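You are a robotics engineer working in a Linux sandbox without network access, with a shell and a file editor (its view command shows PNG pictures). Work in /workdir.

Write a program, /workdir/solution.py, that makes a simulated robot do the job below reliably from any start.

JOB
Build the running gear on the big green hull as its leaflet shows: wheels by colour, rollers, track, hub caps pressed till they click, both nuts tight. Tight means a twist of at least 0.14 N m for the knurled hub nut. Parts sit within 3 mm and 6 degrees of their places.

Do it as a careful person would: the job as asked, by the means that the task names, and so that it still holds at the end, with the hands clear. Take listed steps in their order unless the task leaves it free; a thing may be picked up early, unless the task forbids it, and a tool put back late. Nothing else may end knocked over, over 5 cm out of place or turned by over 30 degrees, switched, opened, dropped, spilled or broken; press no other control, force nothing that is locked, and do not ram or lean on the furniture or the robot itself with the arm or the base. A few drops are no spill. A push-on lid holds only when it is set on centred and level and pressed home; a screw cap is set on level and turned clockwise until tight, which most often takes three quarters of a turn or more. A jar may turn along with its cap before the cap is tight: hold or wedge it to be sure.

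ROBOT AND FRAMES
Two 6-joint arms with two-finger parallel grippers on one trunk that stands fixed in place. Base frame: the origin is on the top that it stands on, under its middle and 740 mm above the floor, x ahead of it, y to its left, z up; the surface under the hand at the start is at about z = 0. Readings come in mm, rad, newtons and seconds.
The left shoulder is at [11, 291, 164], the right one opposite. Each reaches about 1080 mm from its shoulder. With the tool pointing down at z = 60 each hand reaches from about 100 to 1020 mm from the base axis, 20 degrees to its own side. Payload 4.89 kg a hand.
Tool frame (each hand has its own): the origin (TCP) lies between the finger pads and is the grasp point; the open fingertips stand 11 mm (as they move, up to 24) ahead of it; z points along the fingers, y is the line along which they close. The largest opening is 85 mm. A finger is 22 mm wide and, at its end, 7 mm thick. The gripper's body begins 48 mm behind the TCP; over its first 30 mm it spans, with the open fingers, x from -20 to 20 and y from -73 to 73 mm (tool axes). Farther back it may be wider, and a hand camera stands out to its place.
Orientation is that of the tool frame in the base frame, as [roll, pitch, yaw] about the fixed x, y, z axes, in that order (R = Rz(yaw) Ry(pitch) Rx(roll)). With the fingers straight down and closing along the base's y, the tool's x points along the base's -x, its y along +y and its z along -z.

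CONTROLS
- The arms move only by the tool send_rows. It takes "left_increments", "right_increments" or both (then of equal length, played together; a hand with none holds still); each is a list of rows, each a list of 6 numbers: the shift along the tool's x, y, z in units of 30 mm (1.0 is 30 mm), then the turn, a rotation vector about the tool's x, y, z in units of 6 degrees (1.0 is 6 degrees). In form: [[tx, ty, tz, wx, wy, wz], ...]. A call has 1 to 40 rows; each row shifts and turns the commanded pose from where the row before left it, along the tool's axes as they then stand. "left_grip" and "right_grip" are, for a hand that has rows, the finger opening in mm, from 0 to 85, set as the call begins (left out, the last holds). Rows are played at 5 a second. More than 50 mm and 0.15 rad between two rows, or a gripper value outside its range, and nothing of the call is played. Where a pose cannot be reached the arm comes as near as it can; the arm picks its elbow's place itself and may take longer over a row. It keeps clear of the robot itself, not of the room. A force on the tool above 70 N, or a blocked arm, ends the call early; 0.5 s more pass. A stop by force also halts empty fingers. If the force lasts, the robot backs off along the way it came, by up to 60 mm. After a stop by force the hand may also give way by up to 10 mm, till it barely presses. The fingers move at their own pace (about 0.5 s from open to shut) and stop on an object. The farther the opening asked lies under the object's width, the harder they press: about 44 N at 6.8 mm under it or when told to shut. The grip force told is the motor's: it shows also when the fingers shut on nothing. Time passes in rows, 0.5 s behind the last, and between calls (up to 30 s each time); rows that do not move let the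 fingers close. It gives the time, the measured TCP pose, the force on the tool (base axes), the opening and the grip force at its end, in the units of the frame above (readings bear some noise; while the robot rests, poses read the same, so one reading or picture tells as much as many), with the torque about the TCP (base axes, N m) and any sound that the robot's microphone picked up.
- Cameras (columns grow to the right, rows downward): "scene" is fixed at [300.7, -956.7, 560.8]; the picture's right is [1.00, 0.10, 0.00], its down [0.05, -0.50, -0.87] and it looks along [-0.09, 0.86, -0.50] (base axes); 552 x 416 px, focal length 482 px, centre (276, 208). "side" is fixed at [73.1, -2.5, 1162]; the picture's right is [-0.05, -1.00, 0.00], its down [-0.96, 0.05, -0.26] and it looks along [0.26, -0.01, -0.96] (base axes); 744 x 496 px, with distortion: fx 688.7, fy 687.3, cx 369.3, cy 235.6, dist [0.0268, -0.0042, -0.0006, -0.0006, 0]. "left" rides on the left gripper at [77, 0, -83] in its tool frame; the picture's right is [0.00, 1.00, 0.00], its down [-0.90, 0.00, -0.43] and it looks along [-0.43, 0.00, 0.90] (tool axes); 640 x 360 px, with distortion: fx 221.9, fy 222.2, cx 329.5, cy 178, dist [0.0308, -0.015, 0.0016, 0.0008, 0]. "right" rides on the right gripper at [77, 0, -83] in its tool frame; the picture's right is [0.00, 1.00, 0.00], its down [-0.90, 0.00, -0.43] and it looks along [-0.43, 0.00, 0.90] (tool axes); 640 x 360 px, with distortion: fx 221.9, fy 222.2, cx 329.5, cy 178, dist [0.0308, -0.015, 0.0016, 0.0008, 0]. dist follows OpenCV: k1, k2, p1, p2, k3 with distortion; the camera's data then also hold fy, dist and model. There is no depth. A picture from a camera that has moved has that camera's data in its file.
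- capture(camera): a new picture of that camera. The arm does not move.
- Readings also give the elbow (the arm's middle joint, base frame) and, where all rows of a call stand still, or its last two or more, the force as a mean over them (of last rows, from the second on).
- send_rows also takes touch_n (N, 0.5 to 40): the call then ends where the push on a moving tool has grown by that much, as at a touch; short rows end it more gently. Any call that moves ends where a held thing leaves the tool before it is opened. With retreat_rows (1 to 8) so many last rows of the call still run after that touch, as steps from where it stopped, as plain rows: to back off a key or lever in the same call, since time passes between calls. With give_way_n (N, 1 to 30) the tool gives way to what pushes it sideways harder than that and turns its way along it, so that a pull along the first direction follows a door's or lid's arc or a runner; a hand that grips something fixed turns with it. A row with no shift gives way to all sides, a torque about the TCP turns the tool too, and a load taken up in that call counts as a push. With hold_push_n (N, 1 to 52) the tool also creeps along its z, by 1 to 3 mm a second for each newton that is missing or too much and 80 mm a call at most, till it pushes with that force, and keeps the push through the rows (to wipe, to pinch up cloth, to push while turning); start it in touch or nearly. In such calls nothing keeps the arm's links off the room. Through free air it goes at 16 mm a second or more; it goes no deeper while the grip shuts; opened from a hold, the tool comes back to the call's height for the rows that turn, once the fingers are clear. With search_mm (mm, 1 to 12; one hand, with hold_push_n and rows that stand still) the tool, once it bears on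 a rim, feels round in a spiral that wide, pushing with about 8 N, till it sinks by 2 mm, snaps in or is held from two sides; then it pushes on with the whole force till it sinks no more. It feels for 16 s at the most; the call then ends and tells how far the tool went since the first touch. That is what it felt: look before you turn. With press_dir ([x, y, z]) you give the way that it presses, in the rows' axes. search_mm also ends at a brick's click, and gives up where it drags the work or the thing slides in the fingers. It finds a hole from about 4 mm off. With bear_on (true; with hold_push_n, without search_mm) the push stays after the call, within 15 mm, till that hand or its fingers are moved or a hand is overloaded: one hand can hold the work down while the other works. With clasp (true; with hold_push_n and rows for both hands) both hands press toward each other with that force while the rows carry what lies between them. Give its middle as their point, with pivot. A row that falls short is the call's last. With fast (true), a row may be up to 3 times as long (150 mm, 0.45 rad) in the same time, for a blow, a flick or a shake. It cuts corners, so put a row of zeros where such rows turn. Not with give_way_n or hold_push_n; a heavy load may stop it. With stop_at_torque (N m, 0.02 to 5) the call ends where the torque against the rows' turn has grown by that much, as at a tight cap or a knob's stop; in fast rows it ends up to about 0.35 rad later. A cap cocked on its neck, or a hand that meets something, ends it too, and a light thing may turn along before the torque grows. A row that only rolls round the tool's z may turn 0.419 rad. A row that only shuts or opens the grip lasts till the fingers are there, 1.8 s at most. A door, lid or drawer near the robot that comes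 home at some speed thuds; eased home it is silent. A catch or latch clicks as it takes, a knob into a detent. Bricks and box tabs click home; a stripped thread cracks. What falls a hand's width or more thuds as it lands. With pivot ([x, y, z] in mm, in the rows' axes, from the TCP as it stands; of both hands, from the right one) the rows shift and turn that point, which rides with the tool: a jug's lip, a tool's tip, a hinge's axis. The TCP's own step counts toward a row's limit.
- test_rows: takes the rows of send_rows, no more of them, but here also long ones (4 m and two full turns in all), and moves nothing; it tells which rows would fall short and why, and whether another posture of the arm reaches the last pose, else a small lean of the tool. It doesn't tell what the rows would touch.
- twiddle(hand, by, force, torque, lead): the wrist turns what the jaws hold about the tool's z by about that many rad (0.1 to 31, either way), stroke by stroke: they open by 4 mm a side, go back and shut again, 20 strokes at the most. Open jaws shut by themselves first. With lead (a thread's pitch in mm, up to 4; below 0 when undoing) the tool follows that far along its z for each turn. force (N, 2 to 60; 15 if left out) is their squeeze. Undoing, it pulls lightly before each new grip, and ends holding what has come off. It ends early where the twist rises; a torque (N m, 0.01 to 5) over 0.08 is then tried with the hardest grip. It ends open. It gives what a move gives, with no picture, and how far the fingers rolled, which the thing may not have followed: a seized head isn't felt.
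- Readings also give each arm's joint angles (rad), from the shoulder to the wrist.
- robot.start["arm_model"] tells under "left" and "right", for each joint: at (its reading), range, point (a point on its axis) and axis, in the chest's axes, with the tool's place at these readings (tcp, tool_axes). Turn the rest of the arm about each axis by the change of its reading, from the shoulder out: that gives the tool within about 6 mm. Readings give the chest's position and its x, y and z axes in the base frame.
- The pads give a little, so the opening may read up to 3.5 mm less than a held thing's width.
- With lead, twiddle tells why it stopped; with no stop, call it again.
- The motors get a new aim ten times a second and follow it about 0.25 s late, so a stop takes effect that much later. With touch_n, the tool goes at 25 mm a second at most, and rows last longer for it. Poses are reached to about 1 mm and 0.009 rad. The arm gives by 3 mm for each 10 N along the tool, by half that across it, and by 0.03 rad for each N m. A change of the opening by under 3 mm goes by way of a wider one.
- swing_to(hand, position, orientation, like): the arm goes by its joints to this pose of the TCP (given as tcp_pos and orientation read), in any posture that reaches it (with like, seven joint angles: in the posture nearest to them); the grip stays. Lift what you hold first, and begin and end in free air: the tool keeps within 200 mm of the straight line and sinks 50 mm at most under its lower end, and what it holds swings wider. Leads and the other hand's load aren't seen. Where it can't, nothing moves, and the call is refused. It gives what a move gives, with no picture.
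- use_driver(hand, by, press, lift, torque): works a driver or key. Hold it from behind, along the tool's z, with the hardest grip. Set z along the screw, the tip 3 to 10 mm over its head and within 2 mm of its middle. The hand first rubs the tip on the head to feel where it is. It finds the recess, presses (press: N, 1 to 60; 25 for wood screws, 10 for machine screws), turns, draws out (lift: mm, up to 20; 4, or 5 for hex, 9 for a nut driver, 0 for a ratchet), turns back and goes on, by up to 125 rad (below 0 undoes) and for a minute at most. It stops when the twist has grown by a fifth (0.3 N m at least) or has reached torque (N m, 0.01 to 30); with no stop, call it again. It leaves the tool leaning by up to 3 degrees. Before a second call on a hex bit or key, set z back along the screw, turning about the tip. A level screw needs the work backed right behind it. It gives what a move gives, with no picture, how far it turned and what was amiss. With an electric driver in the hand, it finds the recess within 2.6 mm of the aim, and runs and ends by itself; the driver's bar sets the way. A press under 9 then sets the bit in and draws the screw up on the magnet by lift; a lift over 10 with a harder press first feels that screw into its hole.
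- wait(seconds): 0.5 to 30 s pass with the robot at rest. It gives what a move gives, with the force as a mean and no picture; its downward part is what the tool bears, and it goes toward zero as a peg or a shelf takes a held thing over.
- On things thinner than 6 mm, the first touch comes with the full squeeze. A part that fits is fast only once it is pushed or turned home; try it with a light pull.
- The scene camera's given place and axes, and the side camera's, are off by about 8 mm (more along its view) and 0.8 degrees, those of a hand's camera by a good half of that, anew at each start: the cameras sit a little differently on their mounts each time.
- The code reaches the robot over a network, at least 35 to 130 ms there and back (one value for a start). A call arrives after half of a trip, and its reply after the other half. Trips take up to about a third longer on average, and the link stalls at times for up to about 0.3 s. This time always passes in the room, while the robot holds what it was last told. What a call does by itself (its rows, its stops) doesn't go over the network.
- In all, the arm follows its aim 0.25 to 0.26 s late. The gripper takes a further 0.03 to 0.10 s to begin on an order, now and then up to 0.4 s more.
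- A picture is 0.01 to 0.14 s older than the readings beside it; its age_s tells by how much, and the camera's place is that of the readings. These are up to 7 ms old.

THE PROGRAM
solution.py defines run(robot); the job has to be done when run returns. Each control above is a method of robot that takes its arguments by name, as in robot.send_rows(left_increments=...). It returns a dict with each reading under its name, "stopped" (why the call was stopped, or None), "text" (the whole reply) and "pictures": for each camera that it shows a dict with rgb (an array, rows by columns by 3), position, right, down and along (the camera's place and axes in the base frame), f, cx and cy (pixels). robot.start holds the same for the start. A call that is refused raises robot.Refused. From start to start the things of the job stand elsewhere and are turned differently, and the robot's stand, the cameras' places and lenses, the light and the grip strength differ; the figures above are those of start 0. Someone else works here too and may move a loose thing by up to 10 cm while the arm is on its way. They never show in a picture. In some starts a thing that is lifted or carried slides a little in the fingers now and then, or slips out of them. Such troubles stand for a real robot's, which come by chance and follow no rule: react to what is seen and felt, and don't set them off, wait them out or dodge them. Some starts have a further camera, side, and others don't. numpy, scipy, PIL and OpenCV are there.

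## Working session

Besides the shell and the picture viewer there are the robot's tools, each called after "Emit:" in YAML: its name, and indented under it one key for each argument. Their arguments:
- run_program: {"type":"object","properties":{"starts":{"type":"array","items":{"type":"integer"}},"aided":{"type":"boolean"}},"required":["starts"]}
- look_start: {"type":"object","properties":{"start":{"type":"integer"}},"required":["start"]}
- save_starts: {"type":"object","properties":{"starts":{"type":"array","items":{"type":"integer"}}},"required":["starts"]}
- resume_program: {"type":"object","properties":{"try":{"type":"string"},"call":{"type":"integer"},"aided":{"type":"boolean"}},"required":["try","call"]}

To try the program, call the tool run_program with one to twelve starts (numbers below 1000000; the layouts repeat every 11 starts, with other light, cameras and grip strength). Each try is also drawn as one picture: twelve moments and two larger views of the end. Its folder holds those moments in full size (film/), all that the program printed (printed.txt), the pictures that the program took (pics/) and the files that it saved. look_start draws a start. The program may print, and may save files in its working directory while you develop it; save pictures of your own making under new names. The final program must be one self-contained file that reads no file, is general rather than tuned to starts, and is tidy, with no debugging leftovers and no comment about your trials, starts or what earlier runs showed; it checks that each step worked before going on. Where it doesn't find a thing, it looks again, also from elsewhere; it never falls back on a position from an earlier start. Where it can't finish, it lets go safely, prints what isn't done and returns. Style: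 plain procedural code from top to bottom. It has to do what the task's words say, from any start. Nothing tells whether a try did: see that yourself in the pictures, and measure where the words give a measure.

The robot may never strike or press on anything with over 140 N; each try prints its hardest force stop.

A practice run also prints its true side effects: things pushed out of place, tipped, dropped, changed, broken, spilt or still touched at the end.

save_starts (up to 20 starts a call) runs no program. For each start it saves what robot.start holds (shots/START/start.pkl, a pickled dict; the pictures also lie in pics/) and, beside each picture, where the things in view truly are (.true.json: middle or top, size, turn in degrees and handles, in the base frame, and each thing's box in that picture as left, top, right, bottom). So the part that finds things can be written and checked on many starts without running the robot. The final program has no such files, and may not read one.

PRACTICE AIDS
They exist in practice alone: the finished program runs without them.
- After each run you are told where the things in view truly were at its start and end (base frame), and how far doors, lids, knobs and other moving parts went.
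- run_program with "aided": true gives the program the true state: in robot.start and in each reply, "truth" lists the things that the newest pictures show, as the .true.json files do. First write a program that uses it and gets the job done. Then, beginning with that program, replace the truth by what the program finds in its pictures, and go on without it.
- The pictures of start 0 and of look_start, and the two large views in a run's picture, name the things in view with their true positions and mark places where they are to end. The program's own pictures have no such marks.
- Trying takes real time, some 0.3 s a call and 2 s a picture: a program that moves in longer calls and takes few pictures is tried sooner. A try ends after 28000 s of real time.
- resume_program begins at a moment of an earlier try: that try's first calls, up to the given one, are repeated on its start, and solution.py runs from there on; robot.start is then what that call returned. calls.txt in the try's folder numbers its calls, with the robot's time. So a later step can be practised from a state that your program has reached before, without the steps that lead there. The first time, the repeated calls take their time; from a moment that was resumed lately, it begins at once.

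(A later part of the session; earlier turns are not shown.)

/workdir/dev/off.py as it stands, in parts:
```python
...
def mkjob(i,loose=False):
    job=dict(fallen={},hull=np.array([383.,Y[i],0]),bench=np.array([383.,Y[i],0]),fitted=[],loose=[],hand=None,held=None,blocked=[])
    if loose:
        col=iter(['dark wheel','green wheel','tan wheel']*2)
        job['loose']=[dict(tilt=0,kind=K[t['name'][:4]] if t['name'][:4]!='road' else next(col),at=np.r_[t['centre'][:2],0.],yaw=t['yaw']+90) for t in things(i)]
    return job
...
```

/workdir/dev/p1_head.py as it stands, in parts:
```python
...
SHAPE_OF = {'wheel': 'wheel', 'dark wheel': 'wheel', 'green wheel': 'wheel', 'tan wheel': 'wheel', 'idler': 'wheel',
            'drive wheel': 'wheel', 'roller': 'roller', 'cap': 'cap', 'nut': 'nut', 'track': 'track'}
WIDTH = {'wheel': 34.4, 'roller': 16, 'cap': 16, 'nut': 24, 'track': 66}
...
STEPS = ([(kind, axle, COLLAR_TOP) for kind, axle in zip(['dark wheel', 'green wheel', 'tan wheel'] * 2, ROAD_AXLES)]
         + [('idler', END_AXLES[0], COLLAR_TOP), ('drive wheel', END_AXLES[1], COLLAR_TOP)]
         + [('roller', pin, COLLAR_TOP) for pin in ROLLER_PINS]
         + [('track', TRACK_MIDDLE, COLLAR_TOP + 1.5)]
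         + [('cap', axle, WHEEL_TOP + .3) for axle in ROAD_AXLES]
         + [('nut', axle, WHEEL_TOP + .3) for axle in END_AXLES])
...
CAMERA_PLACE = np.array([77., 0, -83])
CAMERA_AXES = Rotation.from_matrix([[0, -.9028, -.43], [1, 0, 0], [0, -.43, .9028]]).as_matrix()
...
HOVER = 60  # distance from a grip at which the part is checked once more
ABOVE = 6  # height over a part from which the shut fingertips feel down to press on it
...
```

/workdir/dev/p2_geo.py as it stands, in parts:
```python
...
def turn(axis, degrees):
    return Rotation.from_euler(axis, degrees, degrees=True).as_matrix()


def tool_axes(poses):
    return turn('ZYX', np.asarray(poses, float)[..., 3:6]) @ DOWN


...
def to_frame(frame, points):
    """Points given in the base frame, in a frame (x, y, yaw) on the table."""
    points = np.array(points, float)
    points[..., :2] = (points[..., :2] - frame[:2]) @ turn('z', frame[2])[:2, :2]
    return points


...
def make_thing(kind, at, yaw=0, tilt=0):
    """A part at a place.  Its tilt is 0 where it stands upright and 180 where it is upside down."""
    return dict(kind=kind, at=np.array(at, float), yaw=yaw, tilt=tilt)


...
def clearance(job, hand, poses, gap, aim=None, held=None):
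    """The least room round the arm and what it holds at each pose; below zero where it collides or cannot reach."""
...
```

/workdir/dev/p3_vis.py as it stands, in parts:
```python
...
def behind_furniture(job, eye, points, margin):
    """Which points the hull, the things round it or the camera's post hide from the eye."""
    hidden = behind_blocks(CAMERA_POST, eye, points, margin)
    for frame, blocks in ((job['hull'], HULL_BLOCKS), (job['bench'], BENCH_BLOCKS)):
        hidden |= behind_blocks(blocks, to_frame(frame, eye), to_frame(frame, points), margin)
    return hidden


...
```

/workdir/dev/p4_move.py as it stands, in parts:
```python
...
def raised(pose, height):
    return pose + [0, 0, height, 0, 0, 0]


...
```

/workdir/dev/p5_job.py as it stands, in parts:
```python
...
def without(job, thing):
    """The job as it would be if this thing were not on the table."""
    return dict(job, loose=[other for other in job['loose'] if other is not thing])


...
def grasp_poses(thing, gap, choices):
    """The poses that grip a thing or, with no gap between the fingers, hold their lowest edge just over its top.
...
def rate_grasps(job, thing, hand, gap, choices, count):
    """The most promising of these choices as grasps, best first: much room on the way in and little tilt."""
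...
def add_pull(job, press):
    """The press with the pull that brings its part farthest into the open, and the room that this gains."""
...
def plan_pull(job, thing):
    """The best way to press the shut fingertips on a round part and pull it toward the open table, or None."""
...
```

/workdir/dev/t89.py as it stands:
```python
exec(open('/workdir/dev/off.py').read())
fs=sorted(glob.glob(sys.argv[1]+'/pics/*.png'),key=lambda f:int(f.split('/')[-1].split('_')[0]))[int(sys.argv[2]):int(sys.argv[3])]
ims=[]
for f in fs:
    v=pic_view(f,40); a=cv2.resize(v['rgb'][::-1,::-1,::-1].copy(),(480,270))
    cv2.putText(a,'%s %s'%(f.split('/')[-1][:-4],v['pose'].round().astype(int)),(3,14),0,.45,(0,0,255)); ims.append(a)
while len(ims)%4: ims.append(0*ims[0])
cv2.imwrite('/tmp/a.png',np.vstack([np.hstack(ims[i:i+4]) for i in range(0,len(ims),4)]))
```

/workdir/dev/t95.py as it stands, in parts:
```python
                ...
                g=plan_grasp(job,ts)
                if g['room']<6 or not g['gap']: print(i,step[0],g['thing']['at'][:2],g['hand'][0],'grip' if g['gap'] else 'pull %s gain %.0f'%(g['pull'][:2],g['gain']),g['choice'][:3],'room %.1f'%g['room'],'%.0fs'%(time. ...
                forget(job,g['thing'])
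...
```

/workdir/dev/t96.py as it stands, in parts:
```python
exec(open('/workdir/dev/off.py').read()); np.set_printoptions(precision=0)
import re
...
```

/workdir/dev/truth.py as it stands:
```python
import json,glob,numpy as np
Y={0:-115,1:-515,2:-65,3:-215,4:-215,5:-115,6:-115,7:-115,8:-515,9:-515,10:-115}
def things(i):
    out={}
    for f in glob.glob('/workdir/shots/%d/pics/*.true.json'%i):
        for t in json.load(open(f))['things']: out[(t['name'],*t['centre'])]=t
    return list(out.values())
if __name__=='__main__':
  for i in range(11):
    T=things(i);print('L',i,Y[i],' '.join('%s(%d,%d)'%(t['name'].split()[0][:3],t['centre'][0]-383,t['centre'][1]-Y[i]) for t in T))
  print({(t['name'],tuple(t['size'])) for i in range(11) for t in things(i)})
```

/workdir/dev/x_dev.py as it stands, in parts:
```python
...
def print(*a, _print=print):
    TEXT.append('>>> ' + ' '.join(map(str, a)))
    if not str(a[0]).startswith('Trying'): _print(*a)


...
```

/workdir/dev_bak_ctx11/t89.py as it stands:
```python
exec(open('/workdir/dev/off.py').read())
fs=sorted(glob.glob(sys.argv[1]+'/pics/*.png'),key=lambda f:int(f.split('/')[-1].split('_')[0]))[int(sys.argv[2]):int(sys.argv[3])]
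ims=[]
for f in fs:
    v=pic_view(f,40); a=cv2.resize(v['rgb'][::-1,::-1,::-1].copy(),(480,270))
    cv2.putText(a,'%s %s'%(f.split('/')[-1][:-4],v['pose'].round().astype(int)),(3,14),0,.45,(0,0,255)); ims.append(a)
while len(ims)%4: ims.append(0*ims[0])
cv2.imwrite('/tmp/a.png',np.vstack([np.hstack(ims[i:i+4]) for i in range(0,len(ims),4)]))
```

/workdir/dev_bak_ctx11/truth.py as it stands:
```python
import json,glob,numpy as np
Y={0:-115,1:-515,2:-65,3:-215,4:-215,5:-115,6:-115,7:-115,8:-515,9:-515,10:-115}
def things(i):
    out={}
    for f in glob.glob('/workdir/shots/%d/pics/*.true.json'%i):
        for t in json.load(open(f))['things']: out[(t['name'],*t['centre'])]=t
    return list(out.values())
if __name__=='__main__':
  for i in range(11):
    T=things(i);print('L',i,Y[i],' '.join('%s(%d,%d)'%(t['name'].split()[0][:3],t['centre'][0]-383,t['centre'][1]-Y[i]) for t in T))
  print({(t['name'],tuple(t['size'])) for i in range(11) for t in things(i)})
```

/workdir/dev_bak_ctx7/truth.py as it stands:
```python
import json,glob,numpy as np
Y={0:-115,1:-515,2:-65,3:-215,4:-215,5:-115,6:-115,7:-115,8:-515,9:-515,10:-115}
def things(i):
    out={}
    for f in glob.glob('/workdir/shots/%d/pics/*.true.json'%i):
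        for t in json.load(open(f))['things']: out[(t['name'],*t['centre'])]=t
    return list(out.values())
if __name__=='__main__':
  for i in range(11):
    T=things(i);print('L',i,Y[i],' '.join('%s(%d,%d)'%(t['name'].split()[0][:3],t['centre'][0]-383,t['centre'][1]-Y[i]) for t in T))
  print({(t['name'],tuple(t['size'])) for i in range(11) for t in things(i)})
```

View /tmp/a.png

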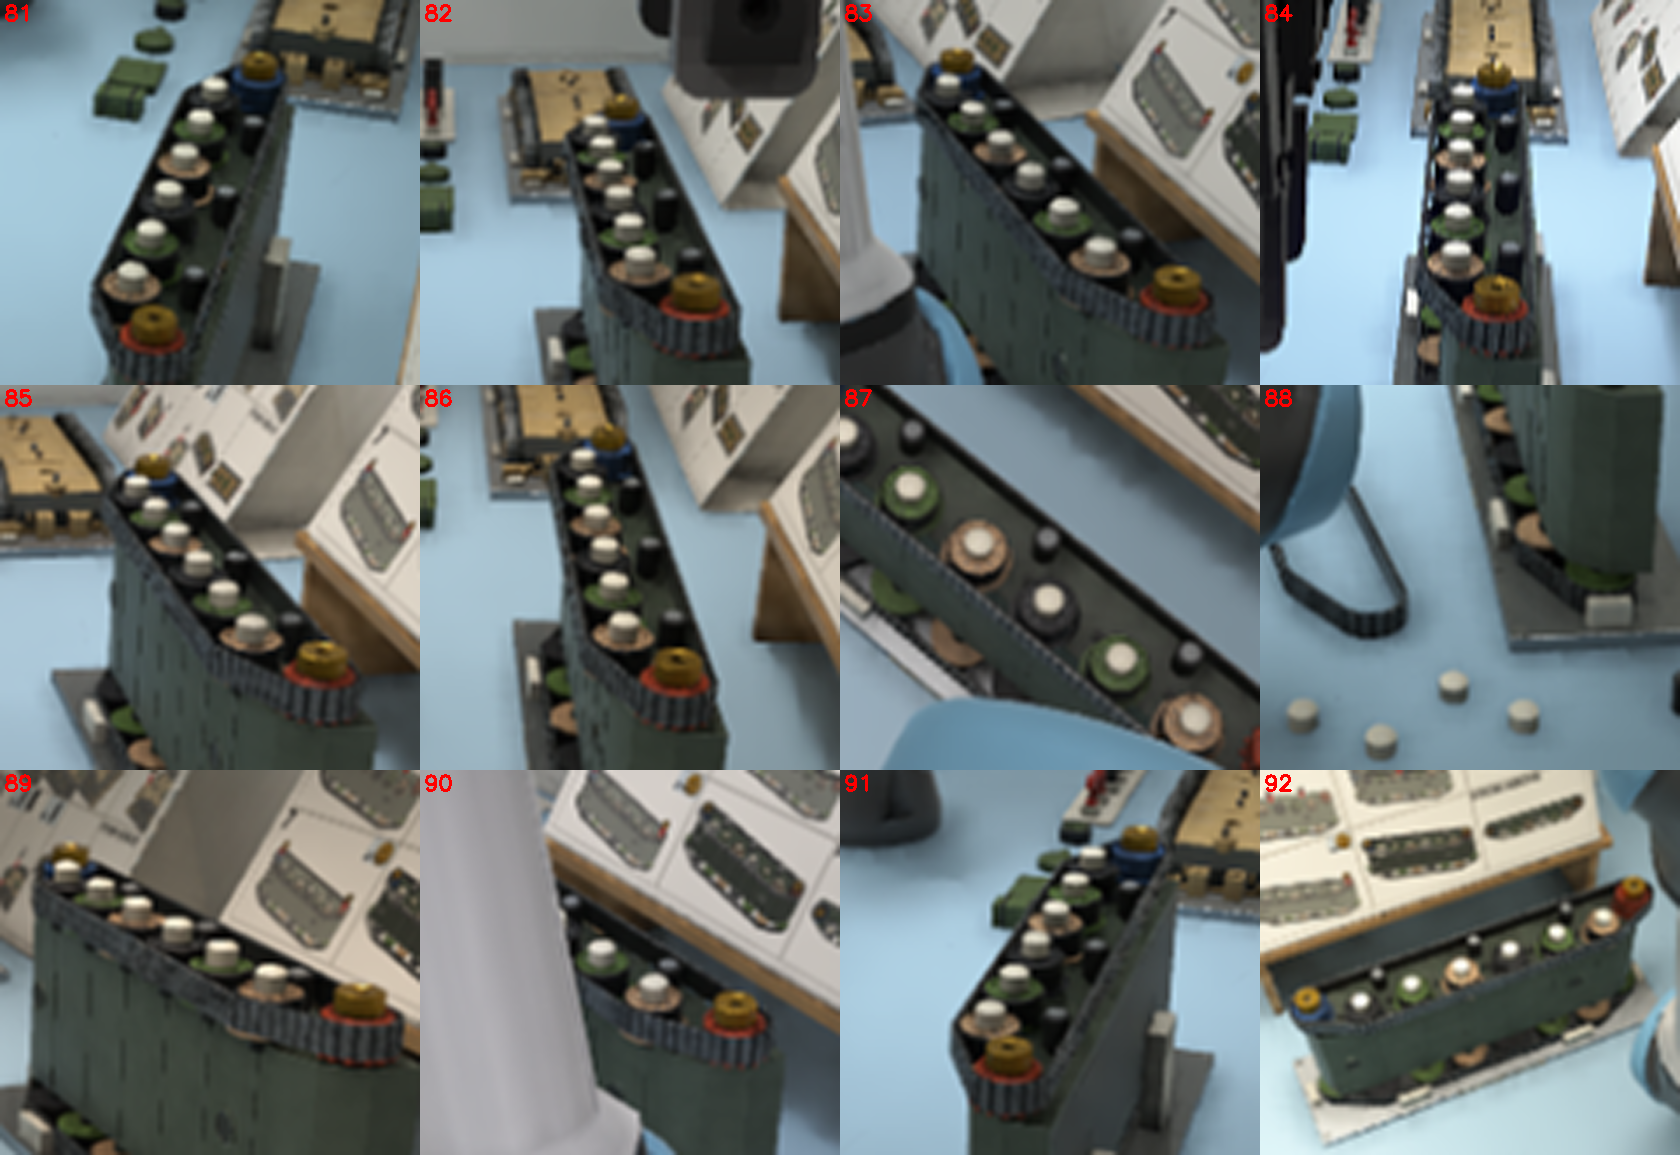

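```bash
cd /workdir; python3 - <<'E'
import cv2,numpy as np
cv2.imwrite('/tmp/b.png',np.vstack([cv2.imread('/workdir/runs/031_start%d/film.png'%s)[600:] for s in (87,90)]))
E
ls runs/031_start88/pics | grep -c png; python3 dev/t89.py runs/031_start88 -16 1000; tail -32 runs/031_start88/calls.txt | awk '{printf "%s:%s:%s ", $1,$2,substr($4,1,2)}'
```

```text
46
129:168.5:se 130:168.6:ca 131:170.2:se 132:173.4:se 133:175.2:se 134:177.4:se 135:177.6:ca 136:189.6:se 137:189.7:ca 138:204.9:se 139:205.0:ca 140:216.6:se 141:216.8:ca 142:229.7:se 143:229.9:ca 144:243.1:se 145:243.2:ca 146:256.7:se 147:256.8:ca 148:270.5:se 149:270.6:ca 150:283.4:se 151:283.5:ca 152:296.4:se 153:296.5:ca 154:308.6:se 155:308.8:ca 156:320.7:se 157:320.8:ca 158:333.1:te 159:333.3:te 160:341.3:se 
```

View /tmp/b.png

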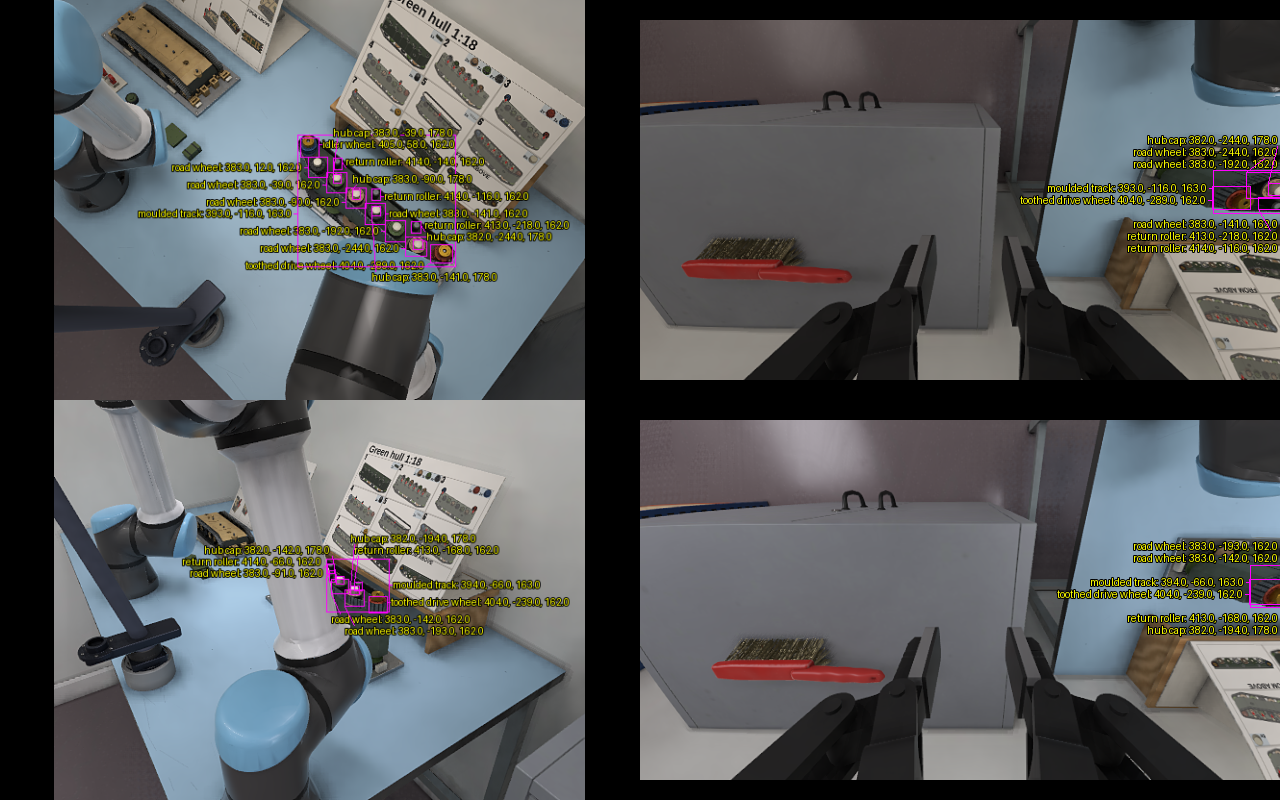

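View /tmp/a.png

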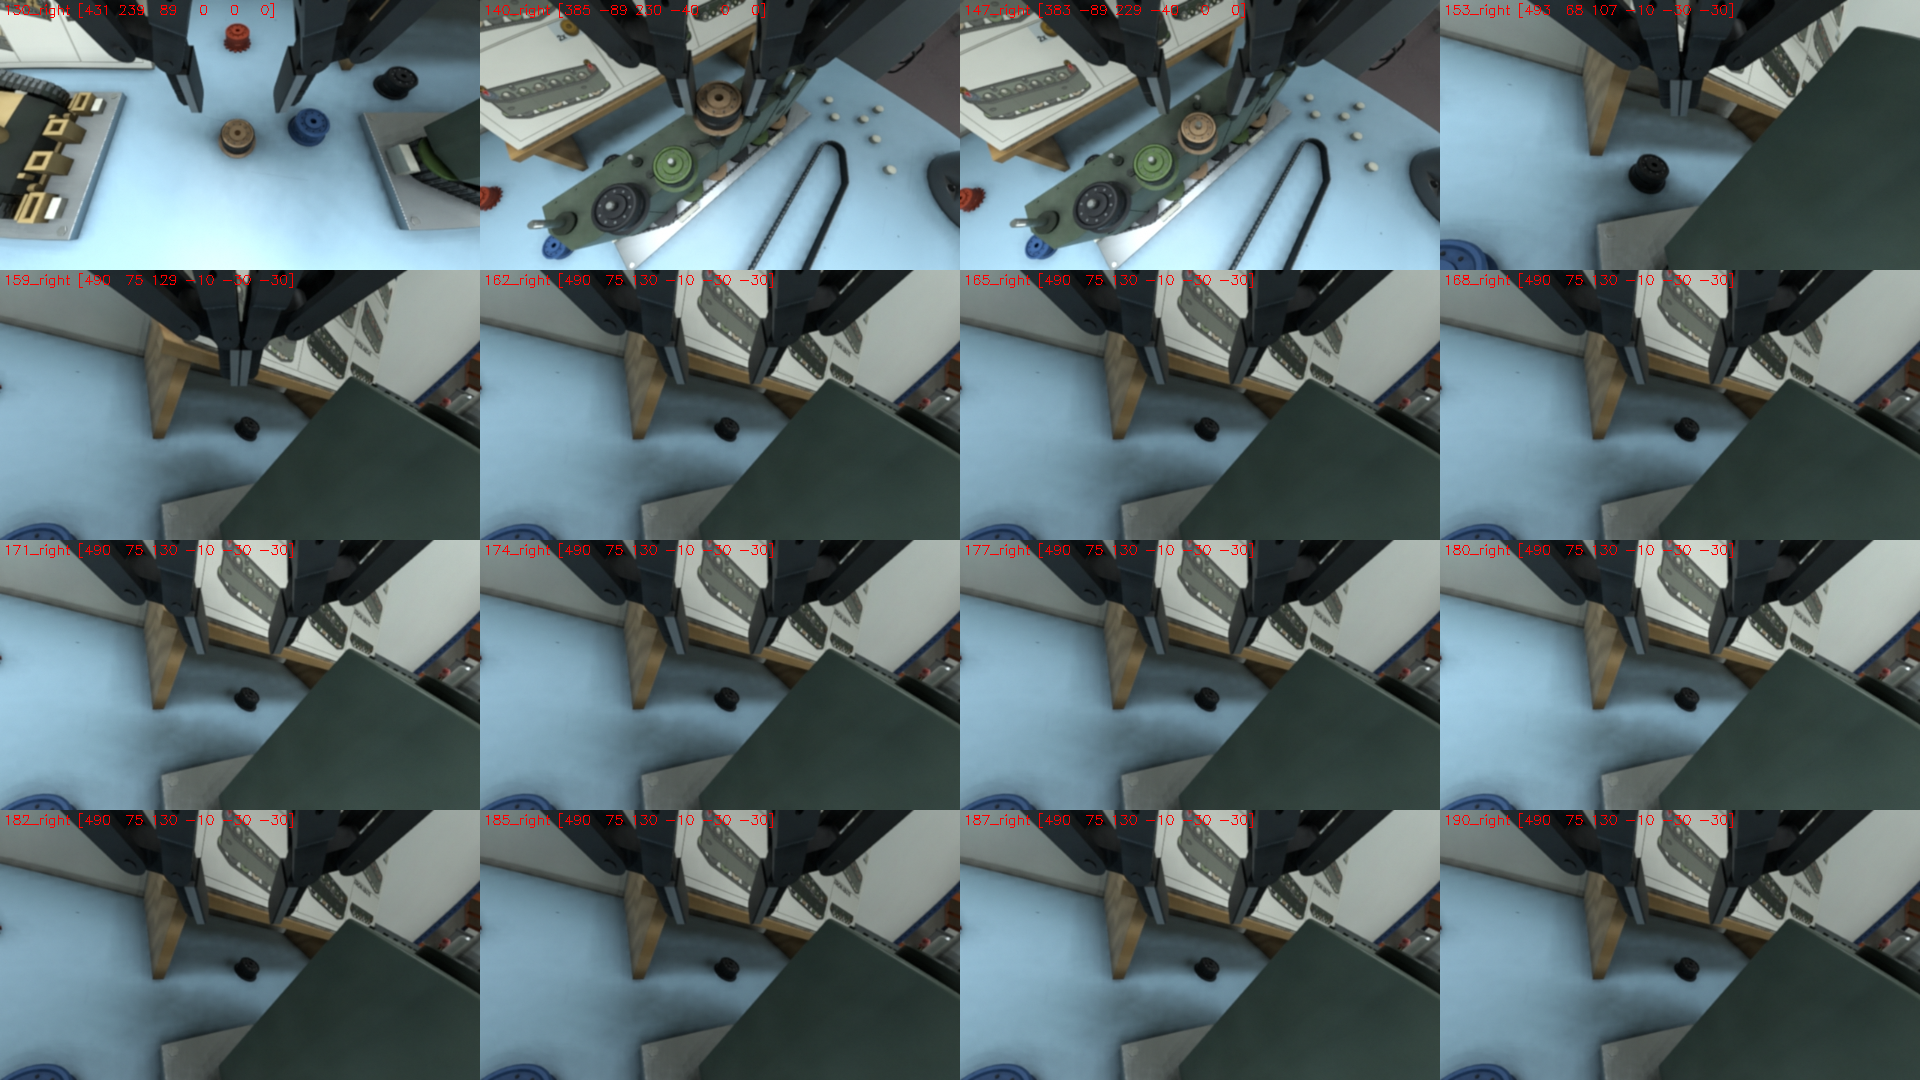

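```bash
cd /workdir; python3 - <<'E'
import cv2,glob,numpy as np
fs=sorted(glob.glob('/workdir/runs/031_start90/film/*.png'))[-3:-1]
ps=sorted(glob.glob('/workdir/runs/031_start90/pics/*.png'),key=lambda f:int(f.split('/')[-1].split('_')[0]))[-3::2]
cv2.imwrite('/tmp/b.png',np.vstack([np.hstack([cv2.resize(cv2.imread(f)[100:250,220:460],(640,400),interpolation=2) for f in fs]),np.hstack([cv2.imread(f)[::-1,::-1] for f in ps])])); print(fs,ps)
E
cat > dev/t98.py <<'E'
# best possible press pose (no limits on roll), pose only
exec(open('/workdir/dev/off.py').read()); np.set_printoptions(precision=0)
rng=np.random.default_rng(1)
for rel in [(167,72),(125,72),(125,110),(167,120),(200,150),(167,-169),(125,-120)]:
    job=mkjob(0); job['fitted']=STEPS[:3]; th=make_thing('dark wheel',[383+rel[0],-115+rel[1],0]); job['loose']=[th]
    for hand in sys.argv[1:]:
        f=lambda c:np.minimum(clearance(job,hand,grasp_poses(th,0,c),0,th),clearance(without(job,th),hand,raised(grasp_poses(th,0,c),-6),0))
        lim=np.array([260,85,80,12]); c=rng.uniform(-lim,lim,(5000,4)); r=f(c)
        for s in (1,.7,.5,.3,.2,.1,.05):
            k=np.argsort(-r)[:25]; n=np.clip(np.repeat(c[k],16,0)+s*rng.normal(0,[15,10,10,4],(400,4)),-lim,lim); c,r=np.vstack([c[k],n]),np.r_[r[k],f(n)]
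        print(rel,hand,c[r.argmax()],'%.1f'%r.max(),flush=True)
    if 'right' in sys.argv:
        p=plan_pull(job,th); print('   planner',p and (p['hand'],p['choice'],round(p['room'],1),p['pull'][:2],round(p['gain'])),flush=True)
E
export OMP_NUM_THREADS=1 OPENBLAS_NUM_THREADS=1; timeout 560 python3 dev/t98.py left > /tmp/old.txt 2>&1 & timeout 560 python3 dev/t98.py right > /tmp/new.txt 2>&1; wait; cat /tmp/new.txt /tmp/old.txt
```

```text
['/workdir/runs/031_start90/film/09_729s.png', '/workdir/runs/031_start90/film/10_908s.png'] ['/workdir/runs/031_start90/pics/578_right.png', '/workdir/runs/031_start90/pics/609_right.png']
(167, 72) right [139.  47.  15.  12.] 1.6
   planner None
(125, 72) right [136.  43.  23.  -6.] 6.6
   planner None
(125, 110) right [-19. -31. -37. -12.] 8.2
   planner None
(167, 120) right [207.  -4.  73.  10.] 4.8
   planner None
(200, 150) right [145.  81.  20.  12.] -8.6
   planner None
(167, -169) right [-196.   52.  -46.   12.] 10.9
   planner None
(125, -120) right [-196.   16.  -69.   -3.] 8.6
   planner ('right', array([ 20., -29.,  30.,  -4.,   0.,  -0.,  -0.]), np.float64(4.4), array([  -0., -130.]), 27)
(167, 72) left [137.  56.  17.  12.] 6.3
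(125, 72) left [141.  51.  29. -12.] 7.1
(125, 110) left [-19. -30. -36. -12.] 8.0
(167, 120) left [-140.   45.  -15.   12.] 1.0
(200, 150) left [-165.   41.   43.   12.] -9.2
(167, -169) left [-180.   36.  -22.   12.] 0.2
(125, -120) left [ 26. -27.  24.  -9.] 4.5
```

View /tmp/b.png

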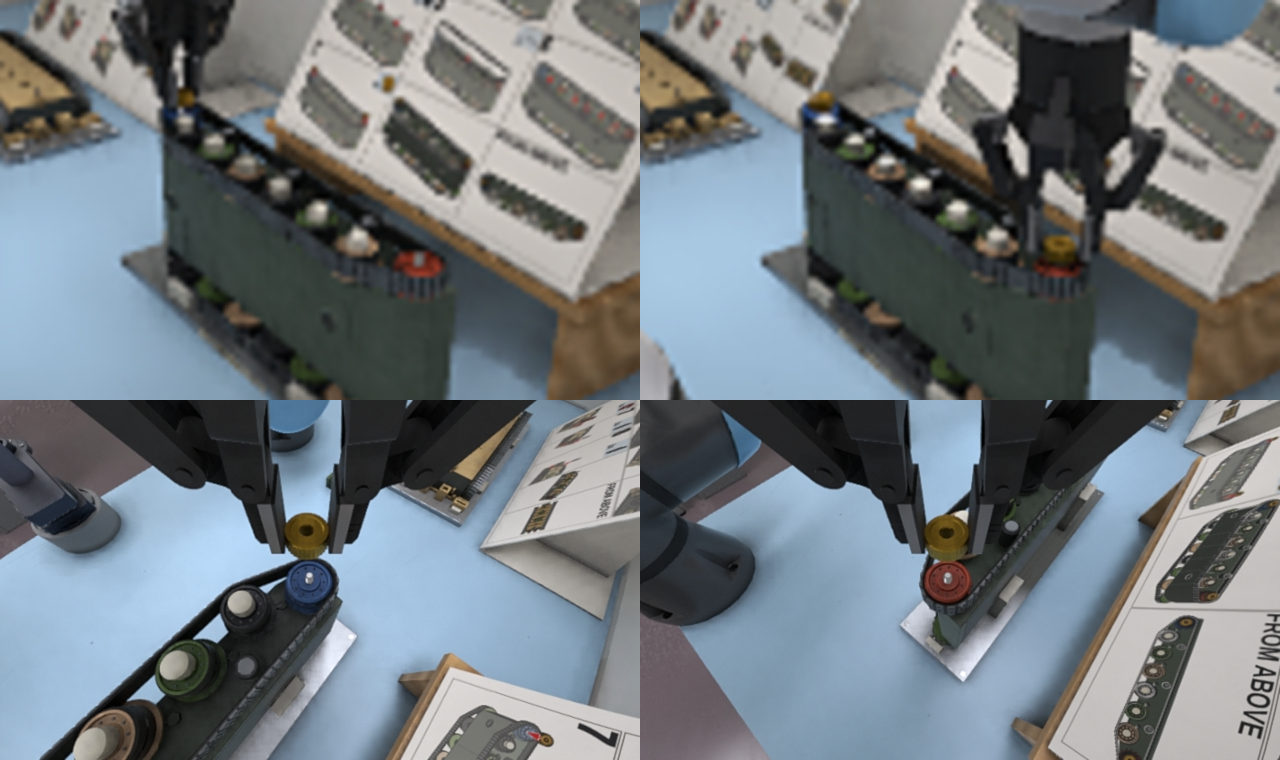

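```bash
cd /workdir; sed -n '/^def hidden/,/^def see_parts/p' dev/p3_vis.py | head -150; grep -n '^def ' dev/p3_vis.py | tr '\n' ' '
```

```text
3:def mounted(view, mount): 11:def make_view(picture, reading, hand, mount): 22:def project(view, points): 36:def in_picture(view, pixels, border): 40:def sight_lines(view, pixels): 47:def sample(image, pixels): 52:def behind_blocks(blocks, eye, points, margin): 63:def behind_balls(balls, eye, points, margin): 72:def behind_posts(posts, eye, points, margin): 83:def behind_furniture(job, eye, points, margin): 91:def calibrate(views): 130:def circle_edge(centre, radius, angles): 135:def straight_edge(a, b, count): 140:def round_edges(shape, at, eye): 156:def find_edges(view, edges, reach): 172:def in_sight(view, edges): 177:def fit_outline(sights, move, spread, reaches): 206:def slide_about(pivot): 215:def spot_hull(view): 236:def hull_edges(job, view): 253:def fit_hull(job, views, reaches): 260:def edge_match(view, edges, shifts): 269:def place_hull(job, views): 282:def table_plan(job, view): 316:def plan_cells(plan, points): 323:def match_shape(plan, thing): 345:def name_by_colour(shape, tint): 365:def top_tint(plan, thing): 373:def match_fallen(job, plan, thing): 391:def see_parts(job, plan): 418:def overlap(a, b): 423:def see_track(plan): 448:def track_edges(thing, view): 460:def silhouette_edges(thing, view): 473:def thing_edges(thing, view): 485:def measure(job, thing, views, reaches=(3, 1.5, 1.5)): 496:def shows_underside(thing, view): 509:def fit_held(held, view, spread, reaches): 
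```

```bash
cd /workdir; sed -n '1,89p;282,417p;485,495p' dev/p3_vis.py
```

```text
# ---------------------------------------------------------------- cameras

def mounted(view, mount):
    """The view with its camera set on the tool; mount corrects the camera's turn (mrad) and place."""
    axes, fingers = tool_axes(view['pose']), gripper_balls(view['gap'])
    return dict(view, mount=mount, place=view['pose'][:3] + axes @ (CAMERA_PLACE + mount[3:]),
                axes=axes @ CAMERA_AXES @ Rotation.from_rotvec(mount[:3] / 1000).as_matrix(),
                robot=np.vstack([placed(view['pose'][None], fingers[fingers[:, 0] < 20])[0], *view['arms']]))


def make_view(picture, reading, hand, mount):
    """A hand camera's picture with its lens, its place and the robot's body as it stood."""
    lens = np.array([[picture['f'], 0, picture['cx'] - .5], [0, picture.get('fy', picture['f']), picture['cy'] - .5],
                     [0, 0, 1]])
    pose, other = read_pose(reading, hand), read_pose(reading, OTHER[hand])
    arms = [arm_balls(hand, pose[None])[1][0], *(balls[0] for balls in arm_balls(OTHER[hand], other[None])[:2])]
    return mounted(dict(rgb=picture['rgb'], soft=cv2.GaussianBlur(np.sqrt(np.float32(picture['rgb'])), (0, 0), .6),
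                        lens=lens, dist=np.array(picture.get('dist', np.zeros(5)), float), pose=pose, arms=arms,
                        gap=min(reading[hand + '_finger_gap'], 85)), mount)


def project(view, points):
    """The pixels at which points of the base frame appear."""
    seen = (np.asarray(points, float) - view['place']) @ view['axes']
    depth = np.maximum(seen[..., 2], 1e-6)
    x, y = seen[..., 0] / depth, seen[..., 1] / depth
    r = np.minimum(x * x + y * y, 3.5)
    k1, k2, p1, p2 = view['dist'][:4]
    stretch = 1 + k1 * r + k2 * r * r
    bent = np.stack([x * stretch + 2 * p1 * x * y + p2 * (r + 2 * x * x),
                     y * stretch + p1 * (r + 2 * y * y) + 2 * p2 * x * y], -1)
    bent[r >= 3.5] = -9
    return bent * np.diag(view['lens'])[:2] + view['lens'][:2, 2]


def in_picture(view, pixels, border):
    return ((pixels > border) & (pixels < np.array(view['rgb'].shape[1::-1]) - 1 - border)).all(-1)


def sight_lines(view, pixels):
    """The directions of these pixels in the camera's axes."""
    flat = cv2.undistortPointsIter(np.float64(pixels).reshape(-1, 1, 2), view['lens'], view['dist'], None, None,
                                   (3, 30, 1e-8)).reshape(-1, 2)
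    return np.c_[flat, np.ones(len(flat))]


def sample(image, pixels):
    pixels = np.float32(pixels)
    return cv2.remap(image, pixels[..., 0], pixels[..., 1], cv2.INTER_LINEAR)


def behind_blocks(blocks, eye, points, margin):
    """Which points the blocks hide from the eye."""
    hidden = np.zeros(len(points), bool)
    for block in blocks:
        shear = np.array([[1, 0, 0], [0, 1, 0], [-block[6], 0, 1]])
        start, ray = eye @ shear, (points - eye) @ shear + 1e-9
        a, b = (block[0:6:2] - margin - start) / ray, (block[1:6:2] + margin - start) / ray
        hidden |= np.maximum(np.minimum(a, b).max(1), 0) < np.minimum(np.maximum(a, b).min(1), 1)
    return hidden


def behind_balls(balls, eye, points, margin):
    """Which points the balls hide from the eye."""
    rays, centres = np.float32(unit(points - eye)), balls[:, :3] - eye
    far = np.linalg.norm(centres, axis=1)
    cones = np.sqrt(np.maximum(far ** 2 - (balls[:, 3] + margin) ** 2, 1)) / far
    return ((rays @ np.float32(unit(centres)).T > np.float32(cones))
            & (far < np.linalg.norm(points - eye, axis=1)[:, None])).any(1)


def behind_posts(posts, eye, points, margin):
    """Which points the upright cylinders hide from the eye."""
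    posts, ray = np.reshape(posts, (-1, 5)), (points - eye)[:, None] + 1e-9
    a, b = (posts[:, 3] - margin - eye[2]) / ray[..., 2], (posts[:, 4] + margin - eye[2]) / ray[..., 2]
    first, last = np.minimum(a, b), np.minimum(np.maximum(a, b), 1)
    axis = posts[:, :2] - eye[:2]
    nearest = np.clip((axis * ray[..., :2]).sum(2) / (ray[..., :2] ** 2).sum(2), first, last)
    apart = np.linalg.norm(nearest[..., None] * ray[..., :2] - axis, axis=2)
    return ((first < last) & (apart < posts[:, 2] + margin)).any(1)


def behind_furniture(job, eye, points, margin):
    """Which points the hull, the things round it or the camera's post hide from the eye."""
    hidden = behind_blocks(CAMERA_POST, eye, points, margin)
    for frame, blocks in ((job['hull'], HULL_BLOCKS), (job['bench'], BENCH_BLOCKS)):
        hidden |= behind_blocks(blocks, to_frame(frame, eye), to_frame(frame, points), margin)
    return hidden

def table_plan(job, view):
    """The view drawn down onto the table: its tint against the bare table, how unlike it that is, what is in sight."""
    eye = view['place']
    step = max(.7, eye[2] / 280)
    low, high = job['bench'][:2] + TABLE[0], job['bench'][:2] + TABLE[1]
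    low, high = np.maximum(low + 3, eye[:2] - 1.3 * eye[2] - 40), np.minimum(high - 3, eye[:2] + 1.3 * eye[2] + 40)
    xs, ys = (low[k] + step * np.arange(max(3, int((high[k] - low[k]) / step / 3)) * 3) for k in (0, 1))
    grid = np.dstack([*np.meshgrid(xs, ys, indexing='ij'), np.zeros((len(xs), len(ys)))])
    pixels = project(view, grid)
    light = np.log(sample(view['rgb'], pixels).astype(np.float32) + 4)
    coarse = grid[1::3, 1::3].reshape(-1, 3)
    free = in_picture(view, pixels[1::3, 1::3], 3).ravel()
    free[free] = ~(behind_furniture(job, eye, coarse[free], 2) | behind_balls(view['robot'], eye, coarse[free], 2)
                   | behind_blocks(np.array([[-23, 46, -197, 197, 140, 186, 0]]), to_frame(job['hull'], eye),
                                   to_frame(job['hull'], coarse[free]), 0))
    free = free.reshape(len(xs) // 3, len(ys) // 3)
    bare = light[1::3, 1::3]
    blueness = bare[..., 2] - bare[..., 0]
    plain = free & (blueness > .08) & (blueness < .55) & (bare[..., 1] > np.log(45))
    if plain.sum() < 50:
        return None
    usual = np.median(bare[plain], 0)
    plain &= abs(blueness - usual[2] + usual[0]) < .12
    for width in (40, 20):
        weight = cv2.GaussianBlur(np.float32(plain), (0, 0), width / step / 3)[..., None]
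        local = (cv2.GaussianBlur(bare * plain[..., None], (0, 0), width / step / 3) + .01 * usual) / (weight + .01)
        plain &= (bare - local).mean(2) > -.35
    tint = light - cv2.resize(np.float32(local), None, fx=3, fy=3)
    hue = np.hypot(tint[..., 2] - tint[..., 0], 1.5 * tint[..., 1] - .75 * (tint[..., 0] + tint[..., 2]))
    odd = np.clip(np.maximum((hue - .06) / .2, (-tint.mean(2) - .3) / .4), 0, 1)
    free = np.kron(free, np.ones((3, 3), bool))
    return dict(view=view, origin=low, step=step, tint=tint, odd=np.float32(odd * free), free=np.float32(free))


def plan_cells(plan, points):
    """The cells (column, row) of the plan at which these points appear."""
    eye = plan['view']['place']
    below = eye[:2] + (points[..., :2] - eye[:2]) * (eye[2] / (eye[2] - points[..., 2:]))
    return ((below - plan['origin']) / plan['step'])[..., ::-1]


def match_shape(plan, thing):
    """Slides the silhouette of a round part about its place: the part where it matches best, and how well."""
    eye, rims = plan['view']['place'], rim_points(thing)
    middle = thing['at'] + [0, 0, middle_height(thing)]
    centre = plan_cells(plan, middle)
    outline = plan_cells(plan, rims) - centre
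    half = int(abs(outline).max() + 5 / plan['step'])
    inside = np.zeros((2 * half + 1,) * 2, np.uint8)
    cv2.fillConvexPoly(inside, cv2.convexHull(np.int32(np.round((outline + half) * 16))), 1, shift=4)
    depth, apart = (cv2.distanceTransform(m, cv2.DIST_L2, 3) * plan['step'] for m in (inside, 1 - inside))
    inner, rim = np.float32((depth > 1.2) * (1 + 3 * (depth < 5))), np.float32((apart > 1.2) & (apart < 5))
    size = 2 * (half + int(10 / plan['step'])) + 1
    odd, free = (cv2.getRectSubPix(plan[key], (size, size), tuple(map(float, centre))) for key in ('odd', 'free'))
    odd_in, free_in, odd_rim, free_rim = (cv2.matchTemplate(image, mask / mask.sum(), cv2.TM_CCORR)
                                          for mask in (inner, rim) for image in (odd, free))
    match = odd_in / np.maximum(free_in, .75) - odd_rim / np.maximum(free_rim, .1) - np.maximum(.6 - free_rim, 0)
    match = cv2.GaussianBlur(match, (0, 0), .8)
    i, j = np.unravel_index(match.argmax(), match.shape)
    at = thing['at'] + np.r_[(np.array([i, j]) - len(match) // 2) * plan['step'] * (1 - middle[2] / eye[2]), 0]
    return dict(thing, at=at, match=match[i, j], range=np.linalg.norm(at - eye))


def name_by_colour(shape, tint):
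    """The kind of part that has this shape and this tint against the table, or None."""
    shade, warmth, green = tint.mean(), tint[0] - tint[2], tint[1] - (tint[0] + tint[2]) / 2
    if shape == 'wheel':
        if warmth < -.1:
            return 'idler'
        if green > .11 and green > .35 * warmth:
            return 'green wheel'
        if warmth > .5 and green < -.09:
            return 'drive wheel'
        if .42 < warmth < .9 and -.07 < green < .04:
            return 'tan wheel'
        return 'dark wheel' if warmth < .38 and shade < -.45 else None
    if shape == 'nut':
        return 'nut' if warmth > .65 and .05 < green < .35 * warmth else None
    if shape == 'cap':
        return 'cap' if .15 < warmth < .5 and shade > -.15 else None
    return 'roller' if warmth < .4 and shade < -.3 else None


def top_tint(plan, thing):
    """The tint of a round part's upper side against the bare table."""
    radius, _, top = SHAPES[SHAPE_OF[thing['kind']]][-1]
    radii, height = ((1, 2, 3), radius) if is_lying(thing) else (radius * np.array([.55, .7, .8]), top)
    face = np.vstack([circle_edge(thing['at'] + [0, 0, height], r, np.radians(np.arange(0, 360, 20))) for r in radii])
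    return np.median(sample(plan['tint'], plan_cells(plan, face[:, :3])[None])[0], 0)


def match_fallen(job, plan, thing):
    """Matches a part that may stand, lie or be upside down.  From afar, where they look alike, upright goes first."""
    shape = SHAPE_OF[thing['kind']]
    postures = [(0, 0)] + [(yaw, LYING_TILT[shape]) for yaw in range(0, 180, 15)]
    if shape == 'wheel':
        postures += [(yaw + 180, tilt or 180) for yaw, tilt in postures]
    fits = [match_shape(plan, dict(thing, yaw=yaw, tilt=tilt)) for yaw, tilt in postures]
    fits.sort(key=lambda part: -part['match'])
    close = [part for part in fits if part['match'] > max(fits[0]['match'] - .2, .55)]
    close = [part for rank, part in enumerate(close) if rank < 6 or not is_lying(part)]

    def merit(part):
        share = measure(job, part, [plan['view']], (2, 1.5))[1]
        return part['match'] + share + (0 if part['tilt'] else max(part['range'] - 200, 0) / 700)

    return max(close, key=merit) if len(close) > 1 else fits[0]


def see_parts(job, plan):
    """The round parts on the table in this plan.  They stand upright, unless one of their shape has fallen."""
    depth = cv2.distanceTransform(np.uint8(cv2.medianBlur(plan['odd'], 5) > .5), cv2.DIST_L2, 5) * plan['step']
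    width = 2 * int(8 / plan['step']) + 1
    peaks = np.argwhere((depth >= cv2.dilate(depth, np.ones((width, width)))) & (depth > 3.5) & (depth < 34))
    eye, tried, parts = plan['view']['place'], [], []
    for i, j in peaks[np.argsort(-depth[tuple(peaks.T)])]:
        below = plan['origin'] + plan['step'] * np.array([i, j])
        if any(np.linalg.norm(below - other) < 10 for other in tried):
            continue
        tried.append(below)
        for shape in SHAPES:
            if .35 < depth[i, j] / SHAPES[shape][0][0] < 1.7:
                at = np.r_[below + (eye[:2] - below) * SHAPES[shape][-1][2] / 2 / eye[2], 0]
                part = make_thing(job['fallen'].get(shape, shape), at)
                part = match_fallen(job, plan, part) if shape in job['fallen'] else match_shape(plan, part)
                if not (shape == 'wheel' and is_lying(part)):
                    part['kind'] = name_by_colour(shape, top_tint(plan, part))
                if part['kind'] and part['match'] > .55:
                    parts.append(dict(part, names=[part['kind']]))
    kept = []
    for part in sorted(parts, key=lambda part: -part['match']):
        if not any(overlap(part, other) for other in kept):
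            kept.append(part)
    return kept


def measure(job, thing, views, reaches=(3, 1.5, 1.5)):
    """The thing at the place that its edges show, and the share of the edges that were met."""
    sights = []
    for view in views:
        edges = thing_edges(thing, view)
        sights.append((view, edges[~behind_furniture(job, view['place'], edges[:, :3], 1)]))
    turning = 1 if thing['kind'] == 'track' else 10 if is_lying(thing) else .01
    shift, share = fit_outline(sights, slide_about(thing['at']), [3, 3, turning], reaches)
    return dict(thing, at=thing['at'] + [*shift[:2], 0], yaw=thing['yaw'] + shift[2]), share
```

```bash
cd /workdir; cat > dev/t99.py <<'E'
exec(open('/workdir/dev/off.py').read()); np.set_printoptions(precision=0)
def deep_press(job, thing, hand):
    chance, spread = np.random.default_rng(len(job['blocked'])), np.array([250, 80, 60, WIDTH[SHAPE_OF[thing['kind']]] / 3])
    way = turn('z', job['hull'][2])[:, 1] * np.sign(to_frame(job['hull'], thing['at'])[1])
    choices = chance.uniform(-spread, spread, (4000, 4))
    for scale in (1, .7, .5, .3, .2, .1):
        poses = raised(grasp_poses(thing, 0, choices), -ABOVE)
        room = np.min([clearance(without(job, thing), hand, poses + np.r_[out * way, 0, 0, 0], 0) for out in (0, 70, 140)], axis=0)
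        best = choices[np.argsort(-room)[:25]]
        choices = np.vstack([best, np.clip(np.repeat(best, 12, 0) + scale * chance.normal(0, [15, 10, 10, 4], (300, 4)), -spread, spread)])
    return rate_grasps(job, thing, hand, 0, np.c_[best, np.tile(500 * way, (25, 1))], 25)[0]
for lay,kind,nfit,rel in [(0,'dark wheel',3,(167,72)),(0,'dark wheel',3,(125,72)),(0,'dark wheel',3,(125,110)),(0,'dark wheel',3,(167,120)),(7,'dark wheel',3,(150,100)),(0,'roller',10,(167,-169)),(0,'roller',10,(125,-80)),(4,'roller',10,(160,-100))]:
    job=mkjob(lay,True); job['fitted']=STEPS[:nfit]; th=make_thing(kind,[383+rel[0],Y[lay]+rel[1],0])
    job['loose']=[t for t in job['loose'] if t['kind']!=kind and (t['kind'] in ('idler','drive wheel') and nfit<6 or t['kind'] in('cap','track','roller'))]+[th]
    for hand in sys.argv[1:]:
        t=time.time(); p=add_pull(job,deep_press(job,th,hand))
        hov=p['pose']+HOVER*p['direction']; ax=tool_axes(hov); eye=hov[:3]+ax@CAMERA_PLACE; c=(th['at']+[0,0,10]-eye)@ax@CAMERA_AXES
        print(lay,rel,hand,p['choice'][:4],'room %.1f'%p['room'],'len',p['length'],'pull',p['pull'][:2],'gain %.0f'%p['gain'],'eye',eye-[383,Y[lay],0],'px',c[:2]/c[2]*222,'hid',behind_furniture(job,eye,th['at'][None]+[0,0,10],0),'%.0fs'%(time.time()-t),flush=True)
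E
export OMP_NUM_THREADS=1 OPENBLAS_NUM_THREADS=1; timeout 560 python3 dev/t99.py left > /tmp/old.txt 2>&1 & timeout 560 python3 dev/t99.py right > /tmp/new.txt 2>&1; wait; cat /tmp/new.txt /tmp/old.txt
```

```text
0 (167, 72) right [-26. -33. -10.   2.] room -11.4 len 204 pull [0. 0.] gain 0 eye [ 72. 190.  78.] px [-59.  15.] hid [False] 4s
0 (125, 72) right [152.  42.  34.   1.] room -3.6 len 156 pull [0. 0.] gain 0 eye [152. 179. 151.] px [25. -2.] hid [False] 4s
0 (125, 110) right [-16. -35. -40.  -4.] room 5.8 len 120 pull [  0. 130.] gain 22 eye [ 38. 261.  56.] px [-28.  -3.] hid [False] 4s
0 (167, 120) right [157.  35.  10.  11.] room -9.7 len 132 pull [0. 0.] gain 0 eye [172. 191. 161.] px [58. -3.] hid [ True] 4s
7 (150, 100) right [-30. -42. -22. -11.] room -7.5 len 144 pull [0. 0.] gain 0 eye [ 56. 254.  55.] px [-32.  11.] hid [False] 4s
0 (167, -169) right [-188.   54.  -35.    5.] room -9.0 len 84 pull [-17. -10.] gain 12 eye [ 133. -281.  150.] px [-48.  36.] hid [ True] 3s
0 (125, -80) right [128.  38.  21.   5.] room -7.7 len 60 pull [  -0. -100.] gain 5 eye [ 151. -122.  160.] px [-62. 142.] hid [False] 3s
4 (160, -100) right [-208.   -7.  -60.    5.] room -3.3 len 144 pull [0. 0.] gain 0 eye [ 178. -270.   76.] px [-5. 10.] hid [ True] 3s
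0 (167, 72) left [-136.   41.   -7.    9.] room -20.2 len 240 pull [0. 0.] gain 0 eye [163. 119. 162.] px [ 80. 117.] hid [ True] 4s
0 (125, 72) left [-136.   44.  -23.   -9.] room 0.3 len 60 pull [0. 0.] gain 0 eye [151. 109. 158.] px [ 70. 172.] hid [False] 5s
0 (125, 110) left [-35. -29. -21.  -8.] room -3.2 len 96 pull [0. 0.] gain 0 eye [ 49. 262.  81.] px [-33.  25.] hid [False] 4s
0 (167, 120) left [-166.   31.    5.   11.] room -8.0 len 192 pull [0. 0.] gain 0 eye [175. 186. 161.] px [76. 51.] hid [ True] 4s
7 (150, 100) left [-27. -44. -26. -11.] room -6.6 len 144 pull [0. 0.] gain 0 eye [ 55. 254.  50.] px [-31.   7.] hid [False] 4s
0 (167, -169) left [-19. -22.  -4.  -5.] room -20.4 len 132 pull [0. 0.] gain 0 eye [  67. -191.  100.] px [113. -10.] hid [False] 2s
0 (125, -80) left [-131.    8.   18.    5.] room -4.0 len 228 pull [0. 0.] gain 0 eye [150. -73. 141.] px [-93. -24.] hid [False] 2s
4 (160, -100) left [ 30. -11. -24.  -4.] room -31.5 len 132 pull [0. 0.] gain 0 eye [  65. -171.  112.] px [102.  69.] hid [False] 2s
```

```bash
cd /workdir; cmp solution.py final_v3.py && cmp solution.py runs/031_start92/solution.py && echo "same as tested"; python3 dev/lint.py; grep -n "dev(\|open(\|pickle\|truth\|print(\|^import\|^from" solution.py
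```

```text
same as tested
unused top ['run']
no doc []
1796 lines
7:import cv2
8:import numpy as np
9:from scipy.optimize import least_squares
10:from scipy.spatial.transform import Rotation
1751:            print('Trying again: %s.' % trouble)
1765:            print('While clearing away: %s.' % trouble)
1793:        print('Stopped: %s.' % trouble)
1796:    print('Not fitted: %s.' % ', '.join(left) if left else 'The running gear is built.')
```

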